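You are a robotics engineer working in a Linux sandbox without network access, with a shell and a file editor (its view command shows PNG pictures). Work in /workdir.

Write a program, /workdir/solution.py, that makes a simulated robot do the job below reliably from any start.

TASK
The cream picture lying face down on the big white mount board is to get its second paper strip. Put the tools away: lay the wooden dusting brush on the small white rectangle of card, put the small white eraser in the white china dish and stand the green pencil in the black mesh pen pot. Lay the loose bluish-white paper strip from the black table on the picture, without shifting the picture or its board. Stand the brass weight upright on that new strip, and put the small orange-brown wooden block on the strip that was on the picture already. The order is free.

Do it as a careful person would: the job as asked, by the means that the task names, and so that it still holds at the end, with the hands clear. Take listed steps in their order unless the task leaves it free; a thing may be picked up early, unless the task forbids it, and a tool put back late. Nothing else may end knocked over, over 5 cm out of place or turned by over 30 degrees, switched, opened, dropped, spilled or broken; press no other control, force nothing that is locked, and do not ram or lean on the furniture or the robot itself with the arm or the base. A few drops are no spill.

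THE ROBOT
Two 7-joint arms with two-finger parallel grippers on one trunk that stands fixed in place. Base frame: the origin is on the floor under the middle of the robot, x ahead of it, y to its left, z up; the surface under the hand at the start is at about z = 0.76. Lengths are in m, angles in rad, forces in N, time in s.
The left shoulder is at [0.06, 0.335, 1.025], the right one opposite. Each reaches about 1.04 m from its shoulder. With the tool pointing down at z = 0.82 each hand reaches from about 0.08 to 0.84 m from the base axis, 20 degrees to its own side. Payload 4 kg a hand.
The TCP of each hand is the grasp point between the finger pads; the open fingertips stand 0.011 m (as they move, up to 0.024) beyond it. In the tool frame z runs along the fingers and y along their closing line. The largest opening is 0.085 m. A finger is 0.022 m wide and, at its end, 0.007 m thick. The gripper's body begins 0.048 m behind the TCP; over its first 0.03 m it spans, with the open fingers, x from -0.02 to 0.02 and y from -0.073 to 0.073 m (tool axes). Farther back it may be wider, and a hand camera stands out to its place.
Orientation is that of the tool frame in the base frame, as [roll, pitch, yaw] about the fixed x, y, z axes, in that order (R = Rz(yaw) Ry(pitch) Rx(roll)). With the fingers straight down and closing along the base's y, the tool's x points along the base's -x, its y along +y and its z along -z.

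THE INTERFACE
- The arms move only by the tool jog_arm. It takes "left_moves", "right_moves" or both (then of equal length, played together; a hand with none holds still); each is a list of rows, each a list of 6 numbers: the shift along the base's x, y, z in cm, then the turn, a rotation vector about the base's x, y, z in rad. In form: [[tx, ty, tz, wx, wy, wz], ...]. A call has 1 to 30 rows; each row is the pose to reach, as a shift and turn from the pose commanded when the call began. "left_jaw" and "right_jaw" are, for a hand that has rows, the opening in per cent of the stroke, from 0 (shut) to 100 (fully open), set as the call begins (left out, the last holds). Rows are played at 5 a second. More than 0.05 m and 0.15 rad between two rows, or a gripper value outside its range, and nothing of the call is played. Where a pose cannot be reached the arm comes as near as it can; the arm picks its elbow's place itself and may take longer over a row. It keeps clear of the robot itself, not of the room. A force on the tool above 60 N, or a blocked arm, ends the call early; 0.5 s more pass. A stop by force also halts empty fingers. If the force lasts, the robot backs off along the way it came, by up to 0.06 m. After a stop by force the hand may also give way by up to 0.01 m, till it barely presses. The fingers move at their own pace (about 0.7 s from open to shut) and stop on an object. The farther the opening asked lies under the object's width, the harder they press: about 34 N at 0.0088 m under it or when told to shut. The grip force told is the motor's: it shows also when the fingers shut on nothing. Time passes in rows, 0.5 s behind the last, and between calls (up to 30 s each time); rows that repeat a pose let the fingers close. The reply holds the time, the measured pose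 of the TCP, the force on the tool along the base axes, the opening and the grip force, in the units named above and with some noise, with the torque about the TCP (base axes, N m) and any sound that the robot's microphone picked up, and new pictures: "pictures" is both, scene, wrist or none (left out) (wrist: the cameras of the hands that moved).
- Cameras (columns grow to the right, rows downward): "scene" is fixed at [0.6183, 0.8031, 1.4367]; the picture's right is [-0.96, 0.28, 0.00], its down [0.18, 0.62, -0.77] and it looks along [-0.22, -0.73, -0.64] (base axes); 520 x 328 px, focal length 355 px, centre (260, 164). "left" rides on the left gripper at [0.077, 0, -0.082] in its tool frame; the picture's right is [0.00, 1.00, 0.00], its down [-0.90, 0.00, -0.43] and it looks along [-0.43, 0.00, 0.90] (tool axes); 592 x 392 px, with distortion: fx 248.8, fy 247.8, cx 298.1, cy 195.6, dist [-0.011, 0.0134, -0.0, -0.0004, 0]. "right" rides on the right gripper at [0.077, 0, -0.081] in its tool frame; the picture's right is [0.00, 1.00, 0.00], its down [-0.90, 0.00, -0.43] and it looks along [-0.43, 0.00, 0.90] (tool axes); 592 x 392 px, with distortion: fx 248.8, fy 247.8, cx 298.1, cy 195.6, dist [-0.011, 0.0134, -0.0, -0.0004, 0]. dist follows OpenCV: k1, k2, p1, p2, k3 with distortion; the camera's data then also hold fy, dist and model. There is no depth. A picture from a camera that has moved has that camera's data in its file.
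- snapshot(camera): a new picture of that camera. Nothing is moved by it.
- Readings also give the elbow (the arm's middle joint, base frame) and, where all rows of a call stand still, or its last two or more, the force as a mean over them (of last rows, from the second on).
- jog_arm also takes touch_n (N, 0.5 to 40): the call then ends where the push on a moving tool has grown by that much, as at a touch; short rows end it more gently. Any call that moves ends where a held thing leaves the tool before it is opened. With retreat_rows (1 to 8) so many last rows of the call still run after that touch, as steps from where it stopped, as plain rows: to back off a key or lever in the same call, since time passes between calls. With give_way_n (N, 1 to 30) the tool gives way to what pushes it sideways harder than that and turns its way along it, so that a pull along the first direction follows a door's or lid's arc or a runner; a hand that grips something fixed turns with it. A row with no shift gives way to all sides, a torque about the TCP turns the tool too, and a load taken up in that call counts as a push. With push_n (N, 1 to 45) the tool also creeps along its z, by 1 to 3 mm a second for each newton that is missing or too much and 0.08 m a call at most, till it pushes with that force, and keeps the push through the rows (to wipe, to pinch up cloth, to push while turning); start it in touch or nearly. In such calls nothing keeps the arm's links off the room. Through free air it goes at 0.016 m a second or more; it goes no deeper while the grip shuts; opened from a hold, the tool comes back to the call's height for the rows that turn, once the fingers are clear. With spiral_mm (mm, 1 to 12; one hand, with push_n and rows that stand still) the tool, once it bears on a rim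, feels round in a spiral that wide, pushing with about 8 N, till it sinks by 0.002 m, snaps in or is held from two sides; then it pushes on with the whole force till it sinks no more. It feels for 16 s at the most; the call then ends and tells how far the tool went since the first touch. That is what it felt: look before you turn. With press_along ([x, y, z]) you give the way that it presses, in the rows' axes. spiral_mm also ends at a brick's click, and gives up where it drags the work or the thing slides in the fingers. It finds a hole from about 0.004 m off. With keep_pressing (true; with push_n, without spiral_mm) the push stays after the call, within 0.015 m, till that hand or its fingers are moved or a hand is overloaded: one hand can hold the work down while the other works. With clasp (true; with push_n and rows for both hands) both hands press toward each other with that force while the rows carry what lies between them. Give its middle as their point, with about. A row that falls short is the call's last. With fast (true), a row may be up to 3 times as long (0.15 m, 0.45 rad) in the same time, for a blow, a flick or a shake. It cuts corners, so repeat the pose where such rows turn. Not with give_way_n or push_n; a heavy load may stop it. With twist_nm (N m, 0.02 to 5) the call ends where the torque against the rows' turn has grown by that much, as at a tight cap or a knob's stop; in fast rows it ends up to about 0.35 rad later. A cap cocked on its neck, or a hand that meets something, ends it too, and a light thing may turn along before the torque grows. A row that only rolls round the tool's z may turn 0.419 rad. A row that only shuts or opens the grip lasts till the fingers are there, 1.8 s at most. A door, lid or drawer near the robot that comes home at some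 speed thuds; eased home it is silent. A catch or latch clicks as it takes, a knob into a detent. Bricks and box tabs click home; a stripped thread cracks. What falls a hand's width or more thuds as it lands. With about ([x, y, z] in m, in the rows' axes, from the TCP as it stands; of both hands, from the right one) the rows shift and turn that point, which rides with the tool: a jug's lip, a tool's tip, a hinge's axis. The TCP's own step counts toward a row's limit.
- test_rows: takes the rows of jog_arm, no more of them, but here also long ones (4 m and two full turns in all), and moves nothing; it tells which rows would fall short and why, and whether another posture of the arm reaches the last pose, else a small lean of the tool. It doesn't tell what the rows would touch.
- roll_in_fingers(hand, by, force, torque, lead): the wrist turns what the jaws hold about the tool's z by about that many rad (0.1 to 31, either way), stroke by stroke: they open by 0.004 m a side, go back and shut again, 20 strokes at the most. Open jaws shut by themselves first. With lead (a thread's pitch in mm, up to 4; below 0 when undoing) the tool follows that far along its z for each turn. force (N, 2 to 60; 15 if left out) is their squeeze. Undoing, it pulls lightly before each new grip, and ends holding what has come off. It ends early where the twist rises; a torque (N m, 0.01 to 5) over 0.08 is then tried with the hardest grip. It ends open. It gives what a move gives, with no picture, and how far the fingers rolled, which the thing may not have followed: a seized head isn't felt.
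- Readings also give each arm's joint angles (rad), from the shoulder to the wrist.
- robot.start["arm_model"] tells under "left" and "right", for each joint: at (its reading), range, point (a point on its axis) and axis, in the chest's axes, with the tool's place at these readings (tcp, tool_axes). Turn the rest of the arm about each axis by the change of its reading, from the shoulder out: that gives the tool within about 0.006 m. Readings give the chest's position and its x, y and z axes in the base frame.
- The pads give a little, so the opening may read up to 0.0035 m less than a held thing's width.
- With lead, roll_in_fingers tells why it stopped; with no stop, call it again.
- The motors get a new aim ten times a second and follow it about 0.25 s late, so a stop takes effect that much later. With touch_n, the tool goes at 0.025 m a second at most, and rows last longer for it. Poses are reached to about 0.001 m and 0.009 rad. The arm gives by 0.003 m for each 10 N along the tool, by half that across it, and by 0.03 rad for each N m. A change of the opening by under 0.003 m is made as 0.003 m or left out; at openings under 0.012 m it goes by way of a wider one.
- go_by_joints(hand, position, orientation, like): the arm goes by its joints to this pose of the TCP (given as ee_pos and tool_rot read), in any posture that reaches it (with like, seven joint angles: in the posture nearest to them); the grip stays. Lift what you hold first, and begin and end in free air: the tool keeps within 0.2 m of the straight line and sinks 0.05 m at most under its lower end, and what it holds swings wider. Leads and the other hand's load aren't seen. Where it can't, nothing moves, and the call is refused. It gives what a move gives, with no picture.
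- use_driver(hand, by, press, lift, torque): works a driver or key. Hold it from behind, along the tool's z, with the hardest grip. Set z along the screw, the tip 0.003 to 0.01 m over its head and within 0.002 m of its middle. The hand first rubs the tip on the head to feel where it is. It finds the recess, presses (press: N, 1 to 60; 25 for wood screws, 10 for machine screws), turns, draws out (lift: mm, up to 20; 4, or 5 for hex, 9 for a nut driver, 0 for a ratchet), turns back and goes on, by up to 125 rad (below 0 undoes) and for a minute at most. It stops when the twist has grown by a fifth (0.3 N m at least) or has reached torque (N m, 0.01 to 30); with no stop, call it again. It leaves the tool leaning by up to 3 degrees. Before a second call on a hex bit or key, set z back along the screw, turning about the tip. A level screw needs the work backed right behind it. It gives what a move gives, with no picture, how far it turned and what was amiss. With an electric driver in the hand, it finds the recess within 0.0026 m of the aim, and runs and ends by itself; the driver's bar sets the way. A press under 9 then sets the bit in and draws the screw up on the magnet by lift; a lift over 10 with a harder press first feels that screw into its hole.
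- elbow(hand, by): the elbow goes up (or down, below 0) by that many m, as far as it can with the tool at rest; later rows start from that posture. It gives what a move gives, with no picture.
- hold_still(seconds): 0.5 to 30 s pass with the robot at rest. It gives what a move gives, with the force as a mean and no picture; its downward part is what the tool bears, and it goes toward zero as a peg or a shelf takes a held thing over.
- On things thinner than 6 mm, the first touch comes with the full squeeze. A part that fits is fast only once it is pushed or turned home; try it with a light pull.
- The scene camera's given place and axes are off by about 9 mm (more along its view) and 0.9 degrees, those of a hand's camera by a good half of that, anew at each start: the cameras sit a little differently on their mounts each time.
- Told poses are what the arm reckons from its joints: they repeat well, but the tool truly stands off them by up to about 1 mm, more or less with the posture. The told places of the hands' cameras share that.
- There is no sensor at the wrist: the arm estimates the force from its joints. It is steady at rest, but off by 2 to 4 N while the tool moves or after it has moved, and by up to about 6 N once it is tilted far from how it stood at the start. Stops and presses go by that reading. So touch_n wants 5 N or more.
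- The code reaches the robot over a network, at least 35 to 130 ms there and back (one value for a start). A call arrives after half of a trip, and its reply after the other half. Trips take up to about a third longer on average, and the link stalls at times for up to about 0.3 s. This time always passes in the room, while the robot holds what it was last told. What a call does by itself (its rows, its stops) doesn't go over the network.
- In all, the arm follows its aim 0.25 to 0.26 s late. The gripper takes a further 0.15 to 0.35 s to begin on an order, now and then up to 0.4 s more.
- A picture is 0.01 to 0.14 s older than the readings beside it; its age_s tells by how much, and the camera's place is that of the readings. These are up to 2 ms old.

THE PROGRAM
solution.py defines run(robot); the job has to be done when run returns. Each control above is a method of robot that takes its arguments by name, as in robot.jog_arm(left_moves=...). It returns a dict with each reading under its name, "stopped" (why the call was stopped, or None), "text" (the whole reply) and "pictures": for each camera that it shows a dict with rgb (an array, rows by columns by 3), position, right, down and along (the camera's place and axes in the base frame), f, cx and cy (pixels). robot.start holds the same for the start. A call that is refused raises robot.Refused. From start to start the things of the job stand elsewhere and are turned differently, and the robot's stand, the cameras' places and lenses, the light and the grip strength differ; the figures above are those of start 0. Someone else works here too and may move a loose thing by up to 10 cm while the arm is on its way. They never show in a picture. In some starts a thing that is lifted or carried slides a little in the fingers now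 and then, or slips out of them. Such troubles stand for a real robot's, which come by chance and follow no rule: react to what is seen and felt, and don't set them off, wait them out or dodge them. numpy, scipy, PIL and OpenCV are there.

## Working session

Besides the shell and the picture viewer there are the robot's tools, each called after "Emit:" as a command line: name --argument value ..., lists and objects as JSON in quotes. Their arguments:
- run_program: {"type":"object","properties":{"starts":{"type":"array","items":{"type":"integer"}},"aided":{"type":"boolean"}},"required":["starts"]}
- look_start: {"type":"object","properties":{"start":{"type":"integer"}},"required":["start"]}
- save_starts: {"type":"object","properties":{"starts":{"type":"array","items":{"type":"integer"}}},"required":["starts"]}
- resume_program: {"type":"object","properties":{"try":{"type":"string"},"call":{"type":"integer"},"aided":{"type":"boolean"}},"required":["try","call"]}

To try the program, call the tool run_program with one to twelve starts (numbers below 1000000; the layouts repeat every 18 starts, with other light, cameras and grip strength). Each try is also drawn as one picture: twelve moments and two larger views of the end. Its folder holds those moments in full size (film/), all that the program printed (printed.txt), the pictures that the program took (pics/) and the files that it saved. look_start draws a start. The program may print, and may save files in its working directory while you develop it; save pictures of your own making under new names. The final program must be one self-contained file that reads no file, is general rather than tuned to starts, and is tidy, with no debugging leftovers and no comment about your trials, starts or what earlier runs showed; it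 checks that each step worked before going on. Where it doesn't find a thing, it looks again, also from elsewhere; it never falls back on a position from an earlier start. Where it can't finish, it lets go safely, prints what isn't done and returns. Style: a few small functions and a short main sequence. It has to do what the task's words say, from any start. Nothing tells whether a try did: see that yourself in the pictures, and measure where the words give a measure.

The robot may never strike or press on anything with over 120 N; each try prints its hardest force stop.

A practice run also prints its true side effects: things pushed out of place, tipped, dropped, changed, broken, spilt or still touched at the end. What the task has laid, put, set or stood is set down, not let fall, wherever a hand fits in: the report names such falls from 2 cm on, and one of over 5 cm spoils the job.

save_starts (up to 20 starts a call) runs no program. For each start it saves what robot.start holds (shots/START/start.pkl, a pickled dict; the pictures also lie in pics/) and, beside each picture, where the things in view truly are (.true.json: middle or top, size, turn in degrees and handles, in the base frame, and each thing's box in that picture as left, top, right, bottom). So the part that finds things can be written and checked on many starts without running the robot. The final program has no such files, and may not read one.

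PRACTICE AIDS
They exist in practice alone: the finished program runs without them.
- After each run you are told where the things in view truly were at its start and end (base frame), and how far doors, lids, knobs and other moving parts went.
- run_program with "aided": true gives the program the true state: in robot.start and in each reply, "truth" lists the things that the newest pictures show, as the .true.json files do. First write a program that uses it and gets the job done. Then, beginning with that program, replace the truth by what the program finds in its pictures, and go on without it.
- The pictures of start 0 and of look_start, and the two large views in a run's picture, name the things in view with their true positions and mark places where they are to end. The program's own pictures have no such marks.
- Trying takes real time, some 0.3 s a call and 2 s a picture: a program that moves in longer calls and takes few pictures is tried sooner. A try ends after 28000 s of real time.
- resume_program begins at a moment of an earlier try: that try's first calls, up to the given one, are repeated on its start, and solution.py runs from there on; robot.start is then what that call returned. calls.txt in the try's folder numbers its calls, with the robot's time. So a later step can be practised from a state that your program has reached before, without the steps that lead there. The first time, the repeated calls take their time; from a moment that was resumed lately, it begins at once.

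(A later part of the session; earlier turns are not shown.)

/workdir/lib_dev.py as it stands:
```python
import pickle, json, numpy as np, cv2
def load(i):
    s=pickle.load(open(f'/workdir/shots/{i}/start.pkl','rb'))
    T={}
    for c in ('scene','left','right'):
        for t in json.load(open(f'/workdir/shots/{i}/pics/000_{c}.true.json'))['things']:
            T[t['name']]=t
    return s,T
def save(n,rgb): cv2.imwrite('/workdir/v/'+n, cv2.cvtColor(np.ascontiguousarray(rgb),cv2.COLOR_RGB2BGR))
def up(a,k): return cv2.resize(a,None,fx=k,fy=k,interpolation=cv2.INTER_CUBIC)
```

View /workdir/v/sc0.png

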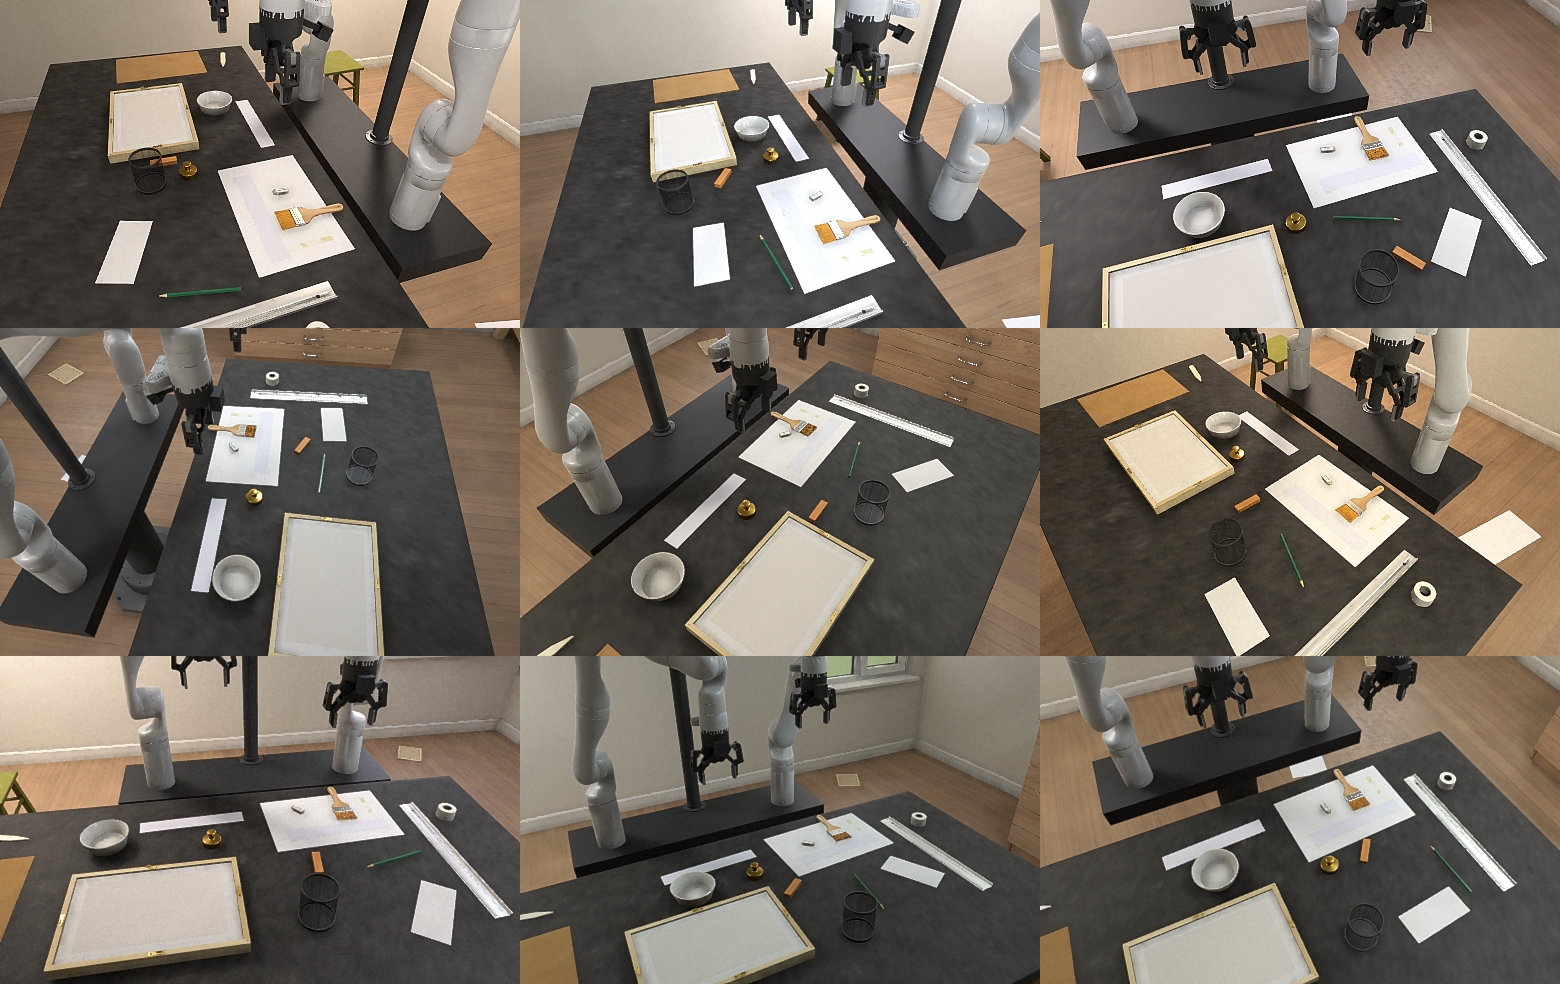

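View /workdir/v/sc1.png

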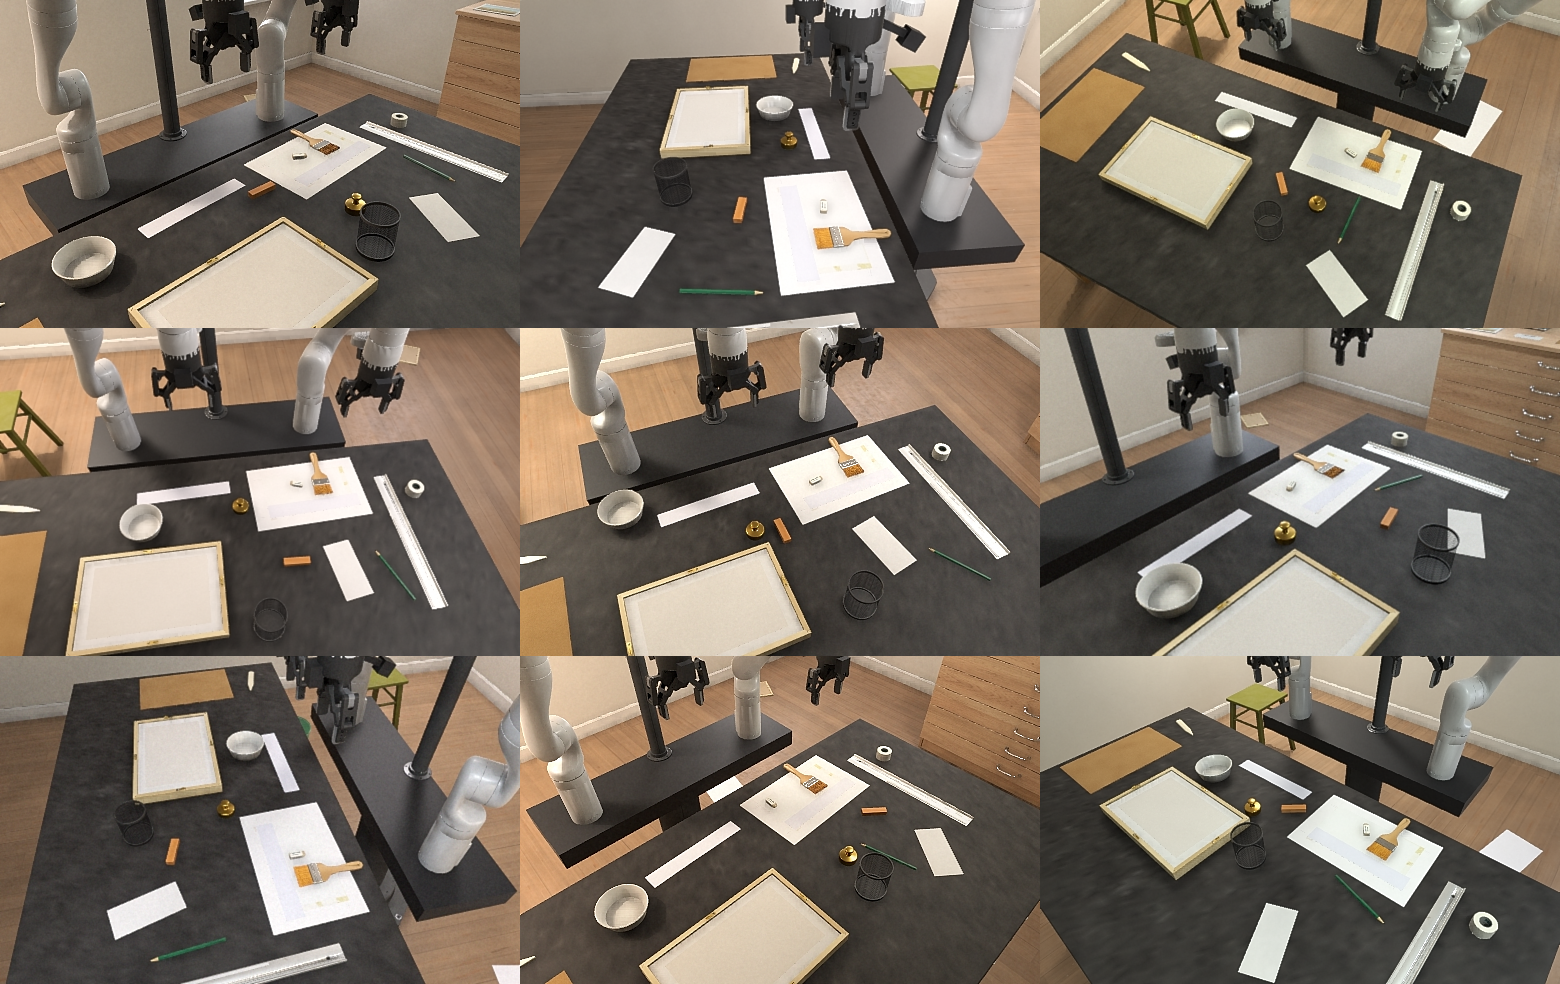

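```bash
cd /workdir && cat >> lib_dev.py <<'E'
def project(p,P):
    P=np.asarray(P,float); d=P-np.array(p['position'])
    z=d@np.array(p['along']); x=d@np.array(p['right'])/z; y=d@np.array(p['down'])/z
    if 'dist' in p:
        k1,k2,p1,p2,k3=p['dist']; r=x*x+y*y; g=1+k1*r+k2*r*r+k3*r**3
        x,y=x*g+2*p1*x*y+p2*(r+2*x*x), y*g+p1*(r+2*y*y)+2*p2*x*y
    u=p['f']*x+p['cx']; v=p.get('fy',p['f'])*y+p['cy']
    return np.where(z>0.01,u,-1e4),np.where(z>0.01,v,-1e4)
def ortho(p,z=0.76,x0=0.0,x1=1.05,y0=-0.65,y1=0.8,res=0.001):
    X,Y=np.meshgrid(np.arange(x0,x1,res),np.arange(y0,y1,res),indexing='ij')
    u,v=project(p,np.stack([X,Y,0*X+z],-1))
    return cv2.remap(p['rgb'],u.astype('f4'),v.astype('f4'),cv2.INTER_CUBIC)
def grid(im,x0=0,y0=-0.65,res=0.001,step=0.1):
    im=im.copy()
    for x in np.arange(np.ceil(x0/step)*step,x0+im.shape[0]*res,step):
        r=int(round((x-x0)/res)); im[r:r+1,::4]=(0,255,255); cv2.putText(im,'%.2f'%x,(2,r-2),0,0.45,(255,255,0),1)
    for y in np.arange(np.ceil(y0/step)*step,y0+im.shape[1]*res,step):
        c=int(round((y-y0)/res)); im[::4,c:c+1]=(0,255,255); cv2.putText(im,'%.2f'%y,(c+2,12),0,0.45,(255,255,0),1)
    return im
E
python3 -c "
from lib_dev import *
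s,T=load(3)
save('o.png',grid(ortho(s['pictures']['scene'])))
s,T=load(17)
save('o2.png',grid(np.maximum(ortho(s['pictures']['left'])*(np.arange(1450)>750)[None,:,None],ortho(s['pictures']['right'])*(np.arange(1450)<=750)[None,:,None]).astype('u1')))
"
```

```text
Traceback (most recent call last):
  File "<string>", line 6, in <module>
    save('o2.png',grid(np.maximum(ortho(s['pictures']['left'])*(np.arange(1450)>750)[None,:,None],ortho(s['pictures']['right'])*(np.arange(1450)<=750)[None,:,None]).astype('u1')))
                                  ~~~~~~~~~~~~~~~~~~~~~~~~~~~~^~~~~~~~~~~~~~~~~~~~~~~~~~~~~~~~~~~
ValueError: operands could not be broadcast together with shapes (1050,1451,3) (1,1450,1) 
```

View /workdir/v/o.png

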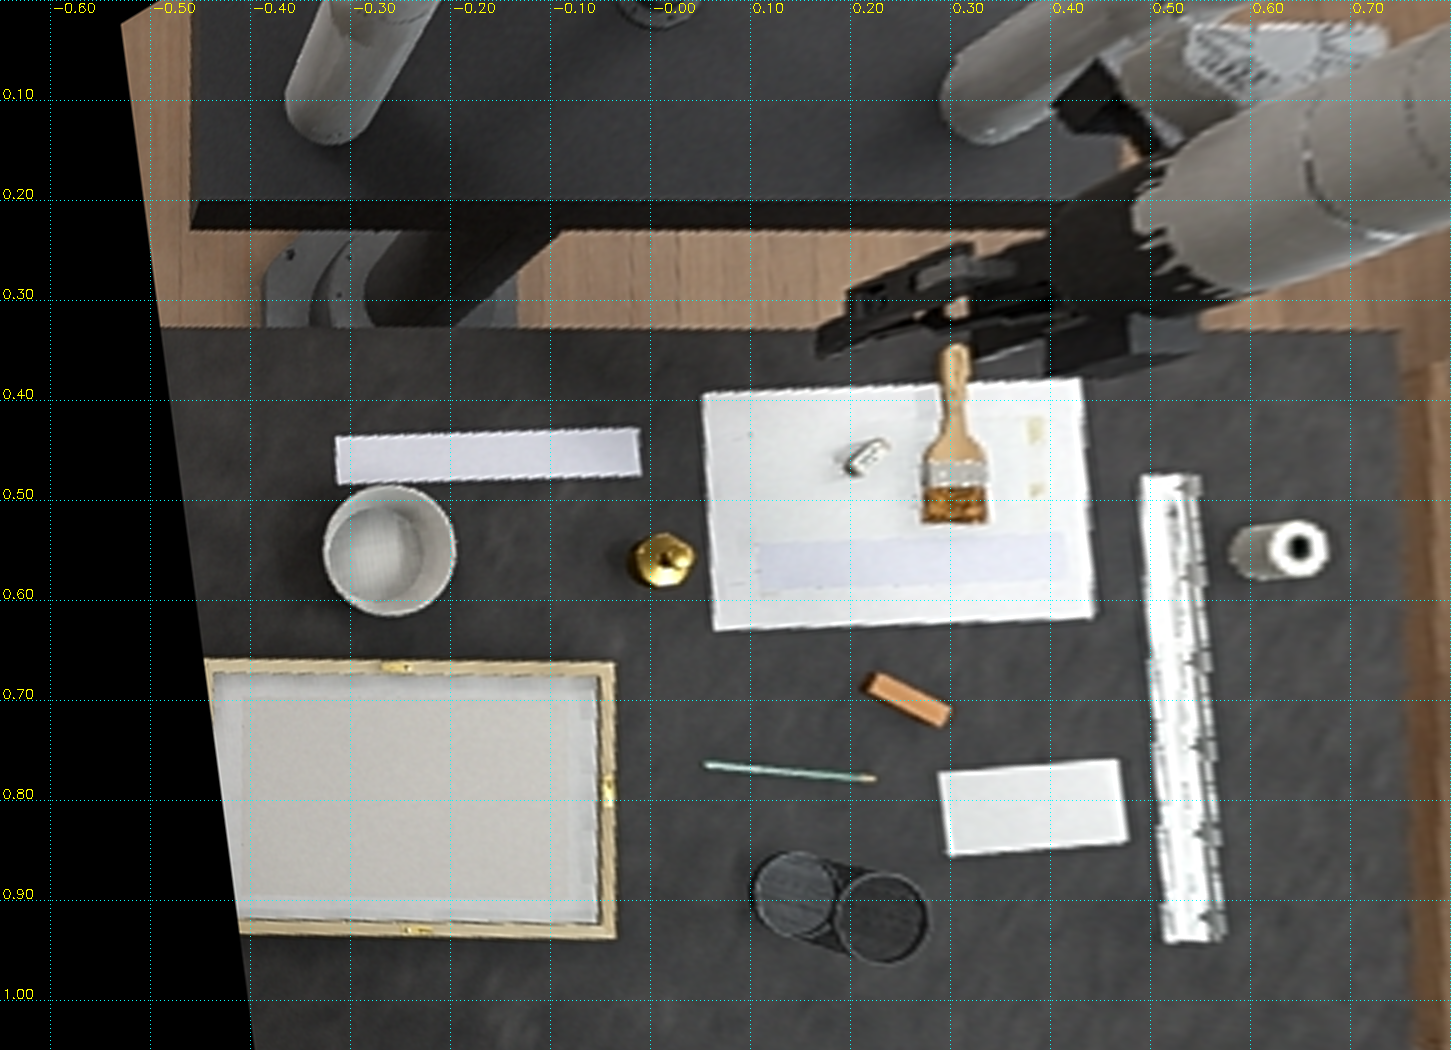

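View /workdir/v/o2.png

```text
The path /workdir/v/o2.png does not exist. Please provide a valid path.
```

```bash
cd /workdir && cat > base_exp.py <<'E'
import numpy as np, cv2, time, pickle
from scipy.spatial.transform import Rotation as Rot
DOWN=np.diag([-1.,1.,-1.])
def rz(a): return Rot.from_rotvec([0,0,a]).as_matrix()
def ry(a): return Rot.from_rotvec([0,a,0]).as_matrix()
def rx(a): return Rot.from_rotvec([a,0,0]).as_matrix()
class B:
    def __init__(s,robot): s.r=robot; s.last=robot.start; s.T={}; s.upd(robot.start)
    def upd(s,r):
        s.last=r
        for t in r.get('truth') or []: s.T[t['name']]=t
        return r
    def pose(s,h): return np.array(s.last[h+'_ee_pos']), Rot.from_euler('xyz',s.last[h+'_tool_rot']).as_matrix()
    def rows(s,h,p,R=None,step=0.04,astep=0.14,n=None):
        p0,R0=s.pose(h); d=np.array(p)-p0
        w=np.zeros(3) if R is None else Rot.from_matrix(R@R0.T).as_rotvec()
        n=n or max(1,int(np.ceil(max(np.linalg.norm(d)/step,np.linalg.norm(w)/astep))))
        return [list(map(float,np.r_[d*100,w]*(i+1)/n)) for i in range(n)]
    def go(s,h,p,R=None,jaw=None,step=0.04,hold=0,**k):
        rows=s.rows(h,p,R,step); rows+= [rows[-1]]*hold
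        if jaw is not None: k[h+'_jaw']=jaw
        t=time.time()
        r=s.upd(s.r.jog_arm(**{h+'_moves':rows},**k)); s.show(h,'go %.1fs'%(time.time()-t)); return r
    def jog(s,h,rows,jaw=None,**k):
        if jaw is not None: k[h+'_jaw']=jaw
        t=time.time()
        r=s.upd(s.r.jog_arm(**{h+'_moves':rows},**k)); s.show(h,'jog %.1fs'%(time.time()-t)); return r
    def show(s,h,tag=''):
        r=s.last
        print(tag,'t',r['time'],h,r[h+'_ee_pos'],r[h+'_tool_rot'],'F',r[h+'_ft_force'],'w',r[h+'_gripper_width'],r[h+'_grip_force'],r['stopped'],flush=True)
    def snap(s,c): return s.upd(s.r.snapshot(camera=c))
    def tr(s,n): print('   ',s.T.get(n))
E
cat base_exp.py > solution.py; cat >> solution.py <<'E'
def run(robot):
    b=B(robot); h='right'
    c=np.array(b.T['paper strip']['centre'])
    b.go('left',[0.33,0.2,0.95],DOWN)
    spot=np.array([c[0]+0.09,c[1]+0.06,0.80])
    b.go(h,spot,DOWN)
    for jaw in (100,75,50,35,20,10,0):
        b.go(h,[*spot[:2],0.79],DOWN,jaw=jaw,hold=4)
        r=b.go(h,[*spot[:2],0.765],DOWN,step=0.002,touch_n=5)
        r=b.jog(h,[[0]*6]*3)
        if jaw==0: print(r['text'])
    b.go(h,[*spot[:2],0.83],DOWN,jaw=60)
    R=rz(np.radians(2))@DOWN
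    p=c+np.array([-0.0035,0.10,0])
    b.go(h,[*p[:2],0.80],R,pictures='both')
    b.go(h,[*p[:2],0.77],R,step=0.003,touch_n=5)
    r=b.jog(h,[[0]*6]*3,push_n=5,pictures='both'); print(r['text'])
    r=b.jog(h,[[0]*6]*8,jaw=0,push_n=5,pictures='both'); print(r['text'])
    b.tr('paper strip')
    r=b.jog(h,[[0,0,1,0,0,0],[0,0,2,0,0,0],[0,0,3,0,0,0]],pictures='both'); b.tr('paper strip')
    r=b.jog(h,[[0,0,2*i,0,0,0] for i in range(1,6)],pictures='both'); b.tr('paper strip')
E
```

```text
(no output)
```

Emit:
run_program --starts '[0]' --aided true

```text
start 0: the program ran to its end; ended at 52 s after 30 calls; force stops 0; side effects: strip is still touched; picture: runs/002_start0/film.png
truly, at the start (base frame, m): flat dusting brush middle [0.308, 0.27, 0.765], turned 0.0 degrees; mount board offcut middle [0.755, 0.253, 0.761], turned 163.0 degrees; eraser middle [0.357, 0.175, 0.767], turned -4.0 degrees; white china dish middle [0.441, -0.295, 0.781], turned -168.0 degrees; green pencil middle [0.613, 0.406, 0.764], turned -11.0 degrees; pen pot middle [0.686, 0.048, 0.809], turned 148.0 degrees; paper strip middle [0.33, -0.18, 0.76], its own corners [[0.302, -0.032, 0.76], [0.312, -0.329, 0.76], [0.358, -0.328, 0.761], [0.348, -0.031, 0.761]], 100% lying open; watercolour picture middle [0.375, 0.22, 0.761], its own corners [[0.287, 0.359, 0.762], [0.298, 0.076, 0.762], [0.462, 0.082, 0.762], [0.451, 0.365, 0.762]], 100% lying open; brass paper weight middle [0.583, 0.036, 0.782], turned -160.0 degrees; pine offcut middle [0.645, -0.033, 0.767], turned -1.0 degrees; picture's paper strip middle [0.432, 0.23, 0.762], its own corners [[0.403, 0.378, 0.763], [0.415, 0.081, 0.763], [0.462, 0.083, 0.762], [0.449, 0.38, 0.762]], 100% lying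 open; white mount board middle [0.376, 0.218, 0.761], turned -88.0 degrees; near turn button middle [0.54, -0.283, 0.792], turned to 0.0 degrees (shut 0.0, open 90.0); left turn button middle [0.653, -0.081, 0.792], turned to 0.0 degrees (shut 0.0, open 90.0); filler sheet middle [0.665, -0.271, 0.785], its own corners [[0.57, -0.116, 0.785], [0.57, -0.426, 0.785], [0.76, -0.426, 0.785], [0.76, -0.116, 0.785]], 100% lying open; white window mat middle [0.665, -0.271, 0.784], turned -90.0 degrees
truly, at the end (base frame, m): flat dusting brush middle [0.308, 0.27, 0.765], turned 0.0 degrees; mount board offcut middle [0.755, 0.253, 0.761], turned 163.0 degrees; eraser middle [0.357, 0.175, 0.767], turned -4.0 degrees; white china dish middle [0.441, -0.295, 0.781], turned -168.0 degrees; green pencil middle [0.613, 0.406, 0.764], turned -11.0 degrees; pen pot middle [0.686, 0.048, 0.809], turned 148.0 degrees; paper strip middle [0.329, -0.141, 0.835], its own corners [[0.302, -0.059, 0.877], [0.311, -0.257, 0.76], [0.357, -0.255, 0.76], [0.349, -0.057, 0.877]], 73% lying open; watercolour picture middle [0.375, 0.22, 0.761], its own corners [[0.287, 0.359, 0.762], [0.298, 0.076, 0.762], [0.462, 0.082, 0.762], [0.451, 0.365, 0.762]], 100% lying open; brass paper weight middle [0.583, 0.036, 0.782], turned -160.0 degrees; pine offcut middle [0.645, -0.033, 0.767], turned -1.0 degrees; picture's paper strip middle [0.432, 0.23, 0.762], its own corners [[0.403, 0.378, 0.763], [0.415, 0.081, 0.763], [0.462, 0.083, 0.762], [0.449, 0.38, 0.762]], 100% lying open; white mount board middle [0.376, 0.218, 0.761], turned -88.0 degrees; near turn button middle [0.54, -0.283, 0.792], turned to 0.0 degrees (shut 0.0, open 90.0); left turn button middle [0.653, -0.081, 0.792], turned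 to 0.0 degrees (shut 0.0, open 90.0); third length of tape middle [0.414, 0.542, 0.775], its own corners [[0.4, 0.551, 0.761], [0.43, 0.54, 0.761], [0.431, 0.541, 0.79], [0.4, 0.55, 0.79]], 18% lying open; filler sheet middle [0.665, -0.271, 0.785], its own corners [[0.57, -0.116, 0.785], [0.57, -0.426, 0.785], [0.76, -0.426, 0.785], [0.76, -0.116, 0.785]], 100% lying open
truly, parts that move: near turn button turns from 0 (shut) to 90 (open) degrees: 0 at the start, 0 to 0 on the way, 0 at the end; left turn button turns from 0 (shut) to 90 (open) degrees: 0 at the start, 0 to 0 on the way, 0 at the end
4.7]
right_torque: [0.23, 0.22, -0.05]
right_gripper_width: 0.0512
right_grip_force: 0.3
right_joint angles: [0.532, 0.613, -0.3, 2.108, 0.375, 0.473, 2.054]
right_elbow: [0.27, -0.2131, 1.3699]
right joints allow a turn about the tool's z of: [6.283, -1.745]
chest position: [-0.0002, 0.0002, 1.0249]
chest axes: [[1.0, 0.0, 0.0001], [0.0, 1.0, 0.0], [-0.0001, 0.0, 1.0]]
jog 22.1s t 49.1 right [0.3267, -0.08, 0.7853] [3.142, -0.002, -3.108] F [-0.1, -2.9, 5.6] w 0.0016 8.8 None
time: 49.1
left_ee_pos: [0.3298, 0.1998, 0.9499]
left_tool_rot: [-3.141, 0.0, 3.14]
left_ft_force: [0.5, 0.8, -0.4]
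left_mean force: [0.53, 0.79, -0.42]
left_torque: [-0.05, 0.04, 0.01]
left_gripper_width: 0.0853
left_grip_force: 0.1
left_joint angles: [0.037, 0.131, -0.452, 2.077, 0.07, 0.948, 2.616]
left_elbow: [0.1121, 0.3342, 1.4419]
right_ee_pos: [0.3267, -0.08, 0.7853]
right_tool_rot: [3.142, -0.002, -3.108]
right_ft_force: [-0.1, -2.9, 5.6]
right_mean force: [-0.06, -2.84, 5.1]
right_torque: [0.45, 0.08, -0.12]
right_gripper_width: 0.0016
right_grip_force: 8.8
right_joint angles: [0.524, 0.606, -0.309, 2.107, 0.377, 0.483, 2.058]
right_elbow: [0.269, -0.2159, 1.3717]
right joints allow a turn about the tool's z of: [6.283, -1.745]
chest position: [-0.0002, 0.0002, 1.0249]
chest axes: [[1.0, 0.0, 0.0001], [0.0, 1.0, 0.0], [-0.0001, 0.0, 1.0]]
    {'name': 'paper strip', 'centre': [0.33, -0.163, 0.762], 'corners': [[0.358, -0.302, 0.761], [0.349, -0.055, 0.76], [0.302, -0.056, 0.76], [0.312, -0.304, 0.761]], 'top_z': 0.785, 'own_corners': [[0.302, -0.056, 0.76], [0.312, -0.304, 0.761], [0.358, -0.302, 0.761], [0.349, -0.055, 0.76]], 'lies_open': 0.9}
jog 4.3s t 50.3 right [0.3264, -0.0801, 0.8138] [3.14, 0.0, -3.108] F [0.6, -1.2, -1.1] w 0.0016 8.6 None
    {'name': 'paper strip', 'centre': [0.33, -0.16, 0.772], 'corners': [[0.358, -0.296, 0.761], [0.349, -0.058, 0.777], [0.302, -0.059, 0.777], [0.312, -0.298, 0.761]], 'top_z': 0.814, 'own_corners': [[0.302, -0.059, 0.777], [0.312, -0.298, 0.761], [0.358, -0.296, 0.761], [0.349, -0.058, 0.777]], 'lies_open': 0.87}
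jog 5.6s t 51.8 right [0.3263, -0.0796, 0.9143] [3.14, 0.0, -3.108] F [1.5, -1.4, -1.1] w 0.0016 8.5 None
    {'name': 'paper strip', 'centre': [0.329, -0.141, 0.835], 'corners': [[0.357, -0.255, 0.76], [0.349, -0.057, 0.877], [0.302, -0.059, 0.877], [0.311, -0.257, 0.76]], 'top_z': 0.914, 'own_corners': [[0.302, -0.059, 0.877], [0.311, -0.257, 0.76], [0.357, -0.255, 0.76], [0.349, -0.057, 0.877]], 'lies_open': 0.73}
```

```bash
cd /workdir && ls runs/002_start0 runs/002_start0/* | head -70; grep -E '^(go|jog)' runs/002_start0/printed.txt; head -c 1500 runs/002_start0/calls.txt
```

```text
runs/002_start0/calls.txt
runs/002_start0/film.png
runs/002_start0/printed.txt
runs/002_start0/solution.py

runs/002_start0:
calls.txt
film
film.png
pics
printed.txt
solution.py

runs/002_start0/film:
00_0s.png
01_5s.png
02_11s.png
03_18s.png
04_23s.png
05_29s.png
06_39s.png
07_42s.png
08_49s.png
09_50s.png
10_52s.png
11_52s.png

runs/002_start0/pics:
000_left.json
000_left.png
000_right.json
000_right.png
000_scene.json
000_scene.png
031_right.json
031_right.png
031_scene.json
031_scene.png
033_right.json
033_right.png
033_scene.json
033_scene.png
034_right.json
034_right.png
034_scene.json
034_scene.png
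035_right.json
035_right.png
035_scene.json
035_scene.png
036_right.json
036_right.png
036_scene.json
036_scene.png
go 2.3s t 1.6 left [0.3297, 0.1998, 0.9502] [3.14, 0.0, 3.14] F [0.0, 0.8, 0.9] w 0.0853 0.0 None
go 3.4s t 3.9 right [0.42, -0.1205, 0.7993] [-3.14, 0.0, 3.141] F [2.1, -1.6, 0.0] w 0.0853 0.1 None
go 2.0s t 5.4 right [0.4202, -0.1192, 0.7908] [-3.141, 0.002, 3.141] F [0.7, -0.3, 0.8] w 0.0853 0.0 None
go 3.8s t 8.6 right [0.4203, -0.1203, 0.7709] [-3.141, 0.002, 3.141] F [0.1, -0.1, 1.8] w 0.0853 0.2 stopped in row 13 (right hand): the force on the tool changed by as much as was asked; the commanded pose now lies on the row's line, as far along as the tool got
jog 1.3s t 9.7 right [0.4203, -0.1202, 0.7709] [-3.141, 0.002, 3.141] F [0.1, -0.1, 1.4] w 0.0853 0.0 None
go 1.6s t 11.2 right [0.4192, -0.12, 0.7899] [3.14, -0.005, -3.14] F [1.8, -0.2, -0.8] w 0.064 0.0 None
go 3.2s t 13.4 right [0.4197, -0.1196, 0.778] [3.14, -0.005, -3.14] F [0.6, -0.5, 1.4] w 0.064 0.1 stopped in row 8 (right hand): the force on the tool changed by as much as was asked; the commanded pose now lies on the row's line, as far along as the tool got
jog 1.2s t 14.5 right [0.4196, -0.1197, 0.778] [3.14, -0.005, -3.14] F [0.3, -0.7, 1.2] w 0.064 0.0 None
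go 1.6s t 16.1 right [0.4202, -0.1204, 0.7903] [-3.14, 0.003, 3.141] F [-0.2, -2.2, 0.0] w 0.0424 0.1 None
go 2.0s t 17.8 right [0.4208, -0.1197, 0.7824] [-3.142, 0.002, -3.14] F [0.2, -1.6, 2.0] w 0.0421 0.1 stopped in row 6 (right hand): the force on the tool changed by as much as was asked; the commanded pose now lies on the row's line, as far along as the tool got
jog 1.4s t 19.0 right [0.4209, -0.1197, 0.7824] [-3.142, 0.003, -3.14] F [0.3, -1.6, 1.7] w 0.0421 0.0 None
go 1.3s t 20.5 right [0.4193, -0.1201, 0.79] [-3.142, 0.003, -3.14] F [0.5, -0.9, -0.4] w 0.0299 0.0 None
go 1.8s t 22.1 right [0.4195, -0.1202, 0.7836] [-3.142, 0.002, -3.14] F [0.3, -1.8, 2.5] w 0.0299 0.1 stopped in row 5 (right hand): the force on the tool changed by as much as was asked; the commanded pose now lies on the row's line, as far along as the tool got
jog 0.9s t 23.2 right [0.4196, -0.12, 0.7836] [-3.142, 0.003, -3.14] F [0.4, -1.5, 2.0] w 0.0299 0.1 None
go 1.8s t 24.8 right [0.4194, -0.1203, 0.7901] [3.14, -0.005, -3.139] F [1.4, -0.6, 0.4] w 0.0172 0.1 None
go 1.2s t 26.3 right [0.42, -0.1199, 0.7844] [3.14, -0.005, -3.139] F [1.4, -0.9, 2.1] w 0.0172 0.2 stopped in row 5 (right hand): the force on the tool changed by as much as was asked; the commanded pose now lies on the row's line, as far along as the tool got
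jog 0.9s t 27.5 right [0.42, -0.1199, 0.7844] [3.14, -0.005, 3.135] F [1.8, -1.1, 1.5] w 0.0172 0.1 None
go 1.7s t 29.0 right [0.4194, -0.12, 0.7897] [-3.14, 0.003, -3.14] F [1.6, -0.8, -0.1] w 0.0083 0.1 None
go 2.6s t 30.7 right [0.4197, -0.1203, 0.7843] [-3.14, 0.003, -3.14] F [3.0, -0.7, 1.4] w 0.0083 0.0 stopped in row 5 (right hand): the force on the tool changed by as much as was asked; the commanded pose now lies on the row's line, as far along as the tool got
jog 1.3s t 31.8 right [0.4197, -0.1203, 0.7843] [-3.14, 0.003, -3.14] F [2.8, -0.7, 1.1] w 0.0083 0.0 None
go 2.2s t 33.4 right [0.421, -0.12, 0.7905] [-3.14, 0.003, -3.14] F [1.8, -0.1, -1.2] w 0.0 24.3 None
go 1.8s t 35.0 right [0.4206, -0.1194, 0.7841] [3.14, -0.005, -3.14] F [2.2, 0.4, 0.7] w 0.0 24.3 stopped in row 5 (right hand): the force on the tool changed by as much as was asked; the commanded pose now lies on the row's line, as far along as the tool got
jog 1.6s t 36.1 right [0.4206, -0.1194, 0.7841] [3.14, -0.005, -3.14] F [2.3, 0.5, 0.6] w 0.0 24.6 None
go 1.3s t 37.6 right [0.4195, -0.1206, 0.8297] [-3.142, 0.005, -3.14] F [2.8, -1.2, -0.3] w 0.0507 0.1 None
go 2.2s t 38.7 right [0.3268, -0.0801, 0.8003] [-3.14, 0.0, -3.112] F [3.2, -0.5, 1.2] w 0.0507 0.0 None
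go 3.9s t 41.0 right [0.3265, -0.0794, 0.7816] [3.141, -0.005, -3.112] F [2.3, -1.4, 1.1] w 0.0512 0.0 stopped in row 9 (right hand): the force on the tool changed by as much as was asked; the commanded pose now lies on the row's line, as far along as the tool got
jog 3.4s t 42.2 right [0.3265, -0.0794, 0.7816] [3.141, -0.003, -3.112] F [1.7, -1.4, 5.3] w 0.0512 0.3 None
jog 22.1s t 49.1 right [0.3267, -0.08, 0.7853] [3.142, -0.002, -3.108] F [-0.1, -2.9, 5.6] w 0.0016 8.8 None
jog 4.3s t 50.3 right [0.3264, -0.0801, 0.8138] [3.14, 0.0, -3.108] F [0.6, -1.2, -1.1] w 0.0016 8.6 None
jog 5.6s t 51.8 right [0.3263, -0.0796, 0.9143] [3.14, 0.0, -3.108] F [1.5, -1.4, -1.1] w 0.0016 8.5 None
1 1.6 s jog_arm
2 3.9 s jog_arm
3 5.4 s jog_arm
4 8.6 s jog_arm
5 9.7 s jog_arm
6 11.2 s jog_arm
7 13.4 s jog_arm
8 14.5 s jog_arm
9 16.1 s jog_arm
10 17.8 s jog_arm
11 19.0 s jog_arm
12 20.5 s jog_arm
13 22.1 s jog_arm
14 23.2 s jog_arm
15 24.8 s jog_arm
16 26.3 s jog_arm
17 27.5 s jog_arm
18 29.0 s jog_arm
19 30.7 s jog_arm
20 31.8 s jog_arm
21 33.4 s jog_arm
22 35.0 s jog_arm
23 36.1 s jog_arm
24 37.6 s jog_arm
25 38.7 s jog_arm
26 41.0 s jog_arm
27 42.2 s jog_arm
28 49.1 s jog_arm
29 50.3 s jog_arm
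30 51.8 s jog_arm
```

View /workdir/runs/002_start0/film.png

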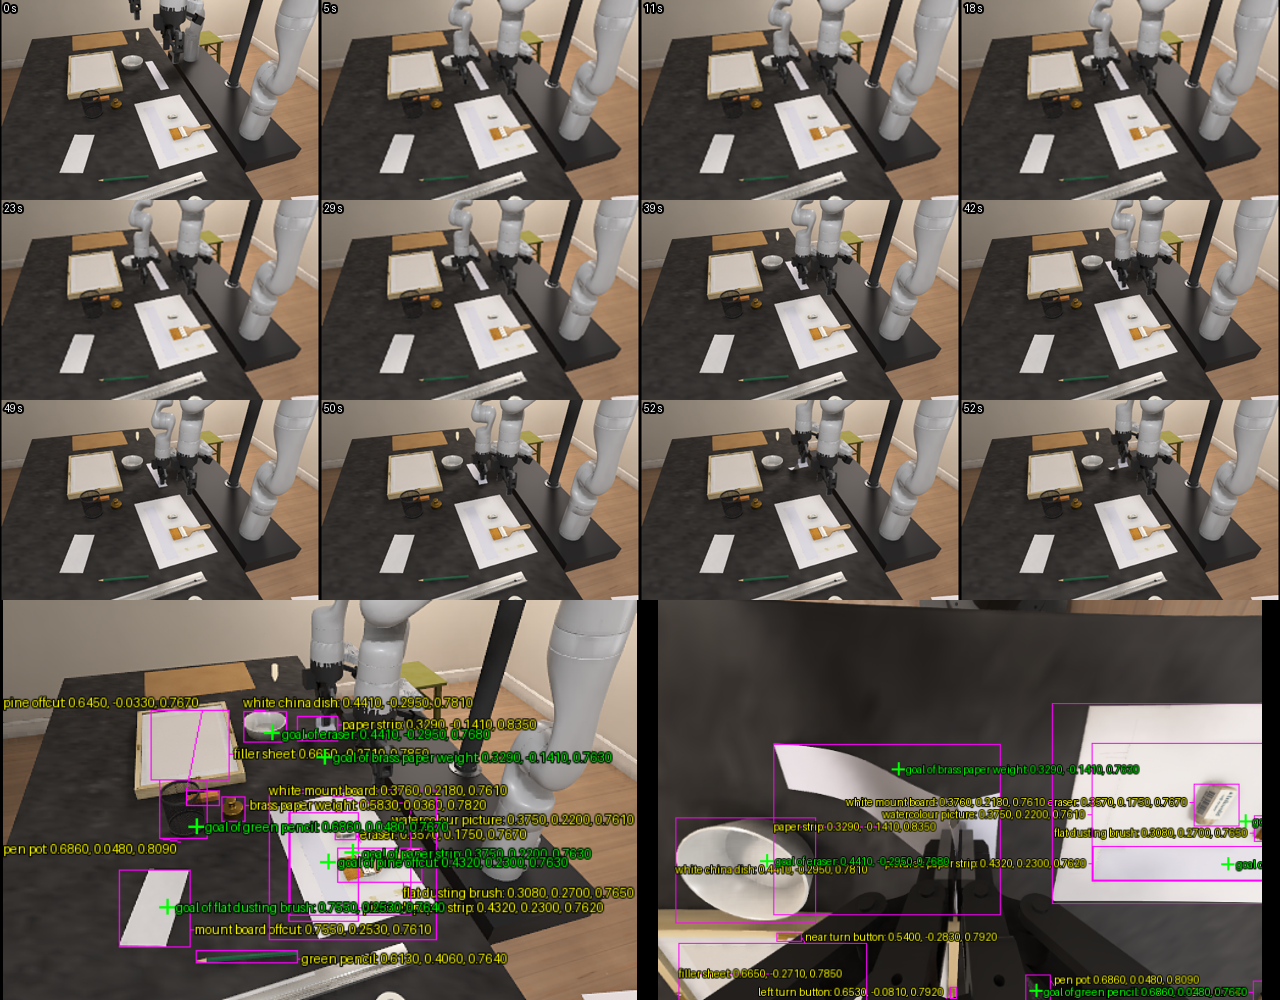

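```bash
cd /workdir && cat > mont.py <<'E'
import sys,cv2,numpy as np
# mont.py out cols scale files...
out,cols,sc=sys.argv[1],int(sys.argv[2]),float(sys.argv[3])
ims=[]
for f in sys.argv[4:]:
    im=cv2.imread(f); im=cv2.resize(im,(int(592*sc),int(392*sc)),interpolation=cv2.INTER_AREA if sc<1 else cv2.INTER_CUBIC)
    cv2.putText(im,f.split('/')[-1][:-4],(4,14),0,0.5,(0,255,255),1); ims.append(im)
while len(ims)%cols: ims.append(ims[0]*0)
cv2.imwrite('/workdir/v/'+out,np.vstack([np.hstack(ims[i:i+cols]) for i in range(0,len(ims),cols)]))
E
python3 mont.py m.png 2 1.1 runs/002_start0/pics/03[3456]_right.png
```

```text
(no output)
```

View /workdir/v/m.png

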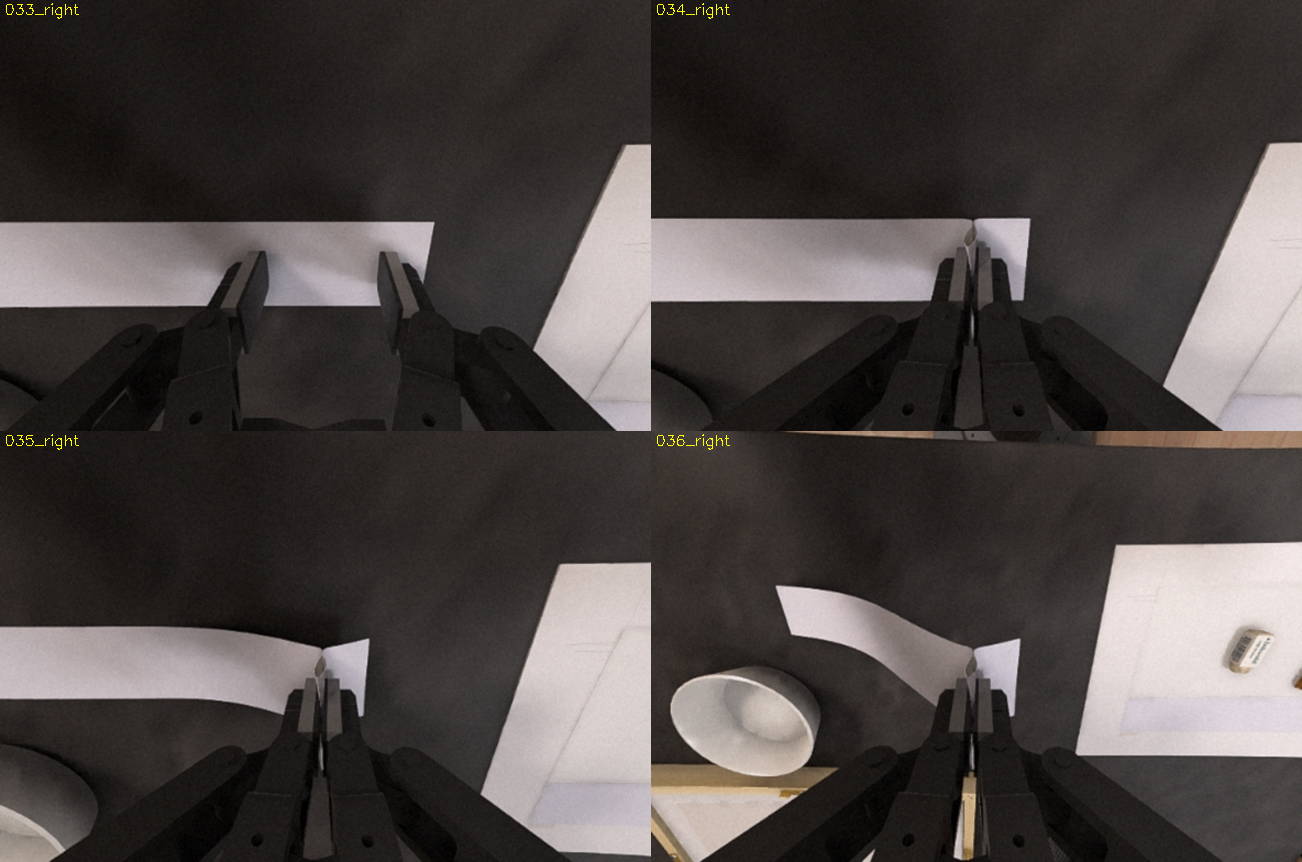

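```bash
cd /workdir && cat base_exp.py > solution.py; cat >> solution.py <<'E'
def run(robot):
    b=B(robot); h='right'
    p,R=b.pose(h)
    b.go(h,p+[0,0,0.15],pictures='both',hold=5); b.tr('paper strip')
    b.go(h,p+[0,0.0,0.06],pictures='both'); b.tr('paper strip')
    b.go(h,[p[0],p[1]+0.03,0.787],step=0.015,pictures='both'); b.tr('paper strip')
    b.jog(h,[[0]*6]*5,jaw=70,pictures='both'); b.tr('paper strip')
    b.go(h,[p[0],p[1]+0.03,0.87],step=0.015,pictures='both'); b.tr('paper strip')
    b.r.hold_still(seconds=2); b.snap('right'); b.tr('paper strip')
E
```

```text
(no output)
```

Emit:
resume_program --try "runs/002_start0" --call 30 --aided true

```text
start 0: the program ran to its end; ended at 66 s after 7 calls; force stops 0; side effects: none; picture: runs/003_start0/film.png
truly, at the start (base frame, m): flat dusting brush middle [0.308, 0.27, 0.765], turned 0.0 degrees; mount board offcut middle [0.755, 0.253, 0.761], turned 163.0 degrees; eraser middle [0.357, 0.175, 0.767], turned -4.0 degrees; white china dish middle [0.441, -0.295, 0.781], turned -168.0 degrees; green pencil middle [0.613, 0.406, 0.764], turned -11.0 degrees; pen pot middle [0.686, 0.048, 0.809], turned 148.0 degrees; paper strip middle [0.33, -0.18, 0.76], its own corners [[0.302, -0.032, 0.76], [0.312, -0.329, 0.76], [0.358, -0.328, 0.761], [0.348, -0.031, 0.761]], 100% lying open; watercolour picture middle [0.375, 0.22, 0.761], its own corners [[0.287, 0.359, 0.762], [0.298, 0.076, 0.762], [0.462, 0.082, 0.762], [0.451, 0.365, 0.762]], 100% lying open; brass paper weight middle [0.583, 0.036, 0.782], turned -160.0 degrees; pine offcut middle [0.645, -0.033, 0.767], turned -1.0 degrees; picture's paper strip middle [0.432, 0.23, 0.762], its own corners [[0.403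, 0.378, 0.763], [0.415, 0.081, 0.763], [0.462, 0.083, 0.762], [0.449, 0.38, 0.762]], 100% lying open; white mount board middle [0.376, 0.218, 0.761], turned -88.0 degrees; near turn button middle [0.54, -0.283, 0.792], turned to 0.0 degrees (shut 0.0, open 90.0); left turn button middle [0.653, -0.081, 0.792], turned to 0.0 degrees (shut 0.0, open 90.0); filler sheet middle [0.665, -0.271, 0.785], its own corners [[0.57, -0.116, 0.785], [0.57, -0.426, 0.785], [0.76, -0.426, 0.785], [0.76, -0.116, 0.785]], 100% lying open; white window mat middle [0.665, -0.271, 0.784], turned -90.0 degrees
truly, at the end (base frame, m): flat dusting brush middle [0.308, 0.27, 0.765], turned 0.0 degrees; mount board offcut middle [0.755, 0.253, 0.761], turned 163.0 degrees; eraser middle [0.357, 0.175, 0.767], turned -4.0 degrees; white china dish middle [0.441, -0.295, 0.781], turned -168.0 degrees; green pencil middle [0.613, 0.406, 0.764], turned -11.0 degrees; pen pot middle [0.686, 0.048, 0.809], turned 148.0 degrees; paper strip middle [0.331, -0.138, 0.763], its own corners [[0.302, -0.019, 0.76], [0.313, -0.282, 0.76], [0.359, -0.28, 0.761], [0.349, -0.017, 0.76]], 96% lying open; watercolour picture middle [0.375, 0.22, 0.761], its own corners [[0.287, 0.359, 0.762], [0.298, 0.076, 0.762], [0.462, 0.082, 0.762], [0.451, 0.365, 0.762]], 100% lying open; brass paper weight middle [0.583, 0.036, 0.782], turned -160.0 degrees; pine offcut middle [0.645, -0.033, 0.767], turned -1.0 degrees; picture's paper strip middle [0.432, 0.23, 0.762], its own corners [[0.403, 0.378, 0.763], [0.415, 0.081, 0.763], [0.462, 0.083, 0.762], [0.449, 0.38, 0.762]], 100% lying open; white mount board middle [0.376, 0.218, 0.761], turned -88.0 degrees; near turn button middle [0.54, -0.283, 0.792],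 turned to 0.0 degrees (shut 0.0, open 90.0); left turn button middle [0.653, -0.081, 0.792], turned to 0.0 degrees (shut 0.0, open 90.0); third length of tape middle [0.414, 0.542, 0.775], its own corners [[0.4, 0.551, 0.761], [0.43, 0.54, 0.761], [0.431, 0.541, 0.79], [0.4, 0.55, 0.79]], 18% lying open; second length of tape middle [0.442, 0.554, 0.775], its own corners [[0.431, 0.54, 0.761], [0.445, 0.573, 0.761], [0.446, 0.569, 0.79], [0.432, 0.541, 0.79]], 19% lying open
truly, parts that move: near turn button turns from 0 (shut) to 90 (open) degrees: 0 at the start, 0 to 0 on the way, 0 at the end; left turn button turns from 0 (shut) to 90 (open) degrees: 0 at the start, 0 to 0 on the way, 0 at the end
go 7.7s t 54.2 right [0.3263, -0.0802, 1.0635] [3.141, -0.002, -3.108] F [1.3, 0.8, -1.4] w 0.0016 8.0 None
    {'name': 'paper strip', 'centre': [0.328, -0.108, 0.963], 'corners': [[0.353, -0.141, 0.828], [0.349, -0.058, 1.026], [0.302, -0.059, 1.027], [0.307, -0.143, 0.828]], 'top_z': 1.063, 'own_corners': [[0.302, -0.059, 1.027], [0.307, -0.143, 0.828], [0.353, -0.141, 0.828], [0.349, -0.058, 1.026]], 'lies_open': 0.31}
go 5.5s t 55.5 right [0.3256, -0.0795, 0.9742] [3.141, -0.002, -3.108] F [-0.1, -2.6, -0.4] w 0.0016 8.2 None
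    {'name': 'paper strip', 'centre': [0.328, -0.122, 0.885], 'corners': [[0.353, -0.16, 0.823], [0.348, -0.057, 0.937], [0.302, -0.058, 0.938], [0.306, -0.162, 0.831]], 'top_z': 0.974, 'own_corners': [[0.302, -0.058, 0.938], [0.306, -0.144, 0.76], [0.353, -0.143, 0.76], [0.348, -0.057, 0.937]], 'lies_open': 0.4}
go 10.6s t 58.7 right [0.3268, -0.0495, 0.7868] [-3.141, -0.004, -3.109] F [1.4, -1.4, 2.2] w 0.0016 8.3 None
    {'name': 'paper strip', 'centre': [0.33, -0.12, 0.785], 'corners': [[0.358, -0.224, 0.762], [0.349, -0.024, 0.76], [0.303, -0.026, 0.76], [0.312, -0.228, 0.762]], 'top_z': 0.821, 'own_corners': [[0.303, -0.026, 0.76], [0.312, -0.228, 0.762], [0.358, -0.224, 0.762], [0.349, -0.024, 0.76]], 'lies_open': 0.74}
jog 5.2s t 61.2 right [0.3268, -0.0496, 0.787] [-3.141, -0.002, -3.109] F [1.5, -1.4, 2.2] w 0.0601 0.0 None
    {'name': 'paper strip', 'centre': [0.331, -0.138, 0.763], 'corners': [[0.359, -0.28, 0.761], [0.349, -0.017, 0.76], [0.302, -0.019, 0.76], [0.313, -0.282, 0.76]], 'top_z': 0.785, 'own_corners': [[0.302, -0.019, 0.76], [0.313, -0.282, 0.76], [0.359, -0.28, 0.761], [0.349, -0.017, 0.76]], 'lies_open': 0.96}
go 2.6s t 63.0 right [0.327, -0.0499, 0.87] [-3.141, -0.002, -3.109] F [1.3, -0.9, -2.3] w 0.0601 0.1 None
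    {'name': 'paper strip', 'centre': [0.331, -0.138, 0.763], 'corners': [[0.359, -0.28, 0.761], [0.349, -0.017, 0.76], [0.302, -0.019, 0.76], [0.313, -0.282, 0.76]], 'top_z': 0.785, 'own_corners': [[0.302, -0.019, 0.76], [0.313, -0.282, 0.76], [0.359, -0.28, 0.761], [0.349, -0.017, 0.76]], 'lies_open': 0.96}
    {'name': 'paper strip', 'centre': [0.331, -0.138, 0.763], 'corners': [[0.359, -0.28, 0.761], [0.349, -0.017, 0.76], [0.302, -0.019, 0.76], [0.313, -0.282, 0.76]], 'top_z': 0.785, 'own_corners': [[0.302, -0.019, 0.76], [0.313, -0.282, 0.76], [0.359, -0.28, 0.761], [0.349, -0.017, 0.76]], 'lies_open': 0.96}
```

```bash
cd /workdir && ls runs/003_start0/pics; python3 mont.py m.png 3 0.85 $(ls runs/003_start0/pics/*_right.png | tail -6)
```

```text
039_right.json
039_right.png
039_scene.json
039_scene.png
040_right.json
040_right.png
040_scene.json
040_scene.png
041_right.json
041_right.png
041_scene.json
041_scene.png
042_right.json
042_right.png
042_scene.json
042_scene.png
043_right.json
043_right.png
043_scene.json
043_scene.png
044_right.json
044_right.png
044_scene.json
044_scene.png
046_right.json
046_right.png
```

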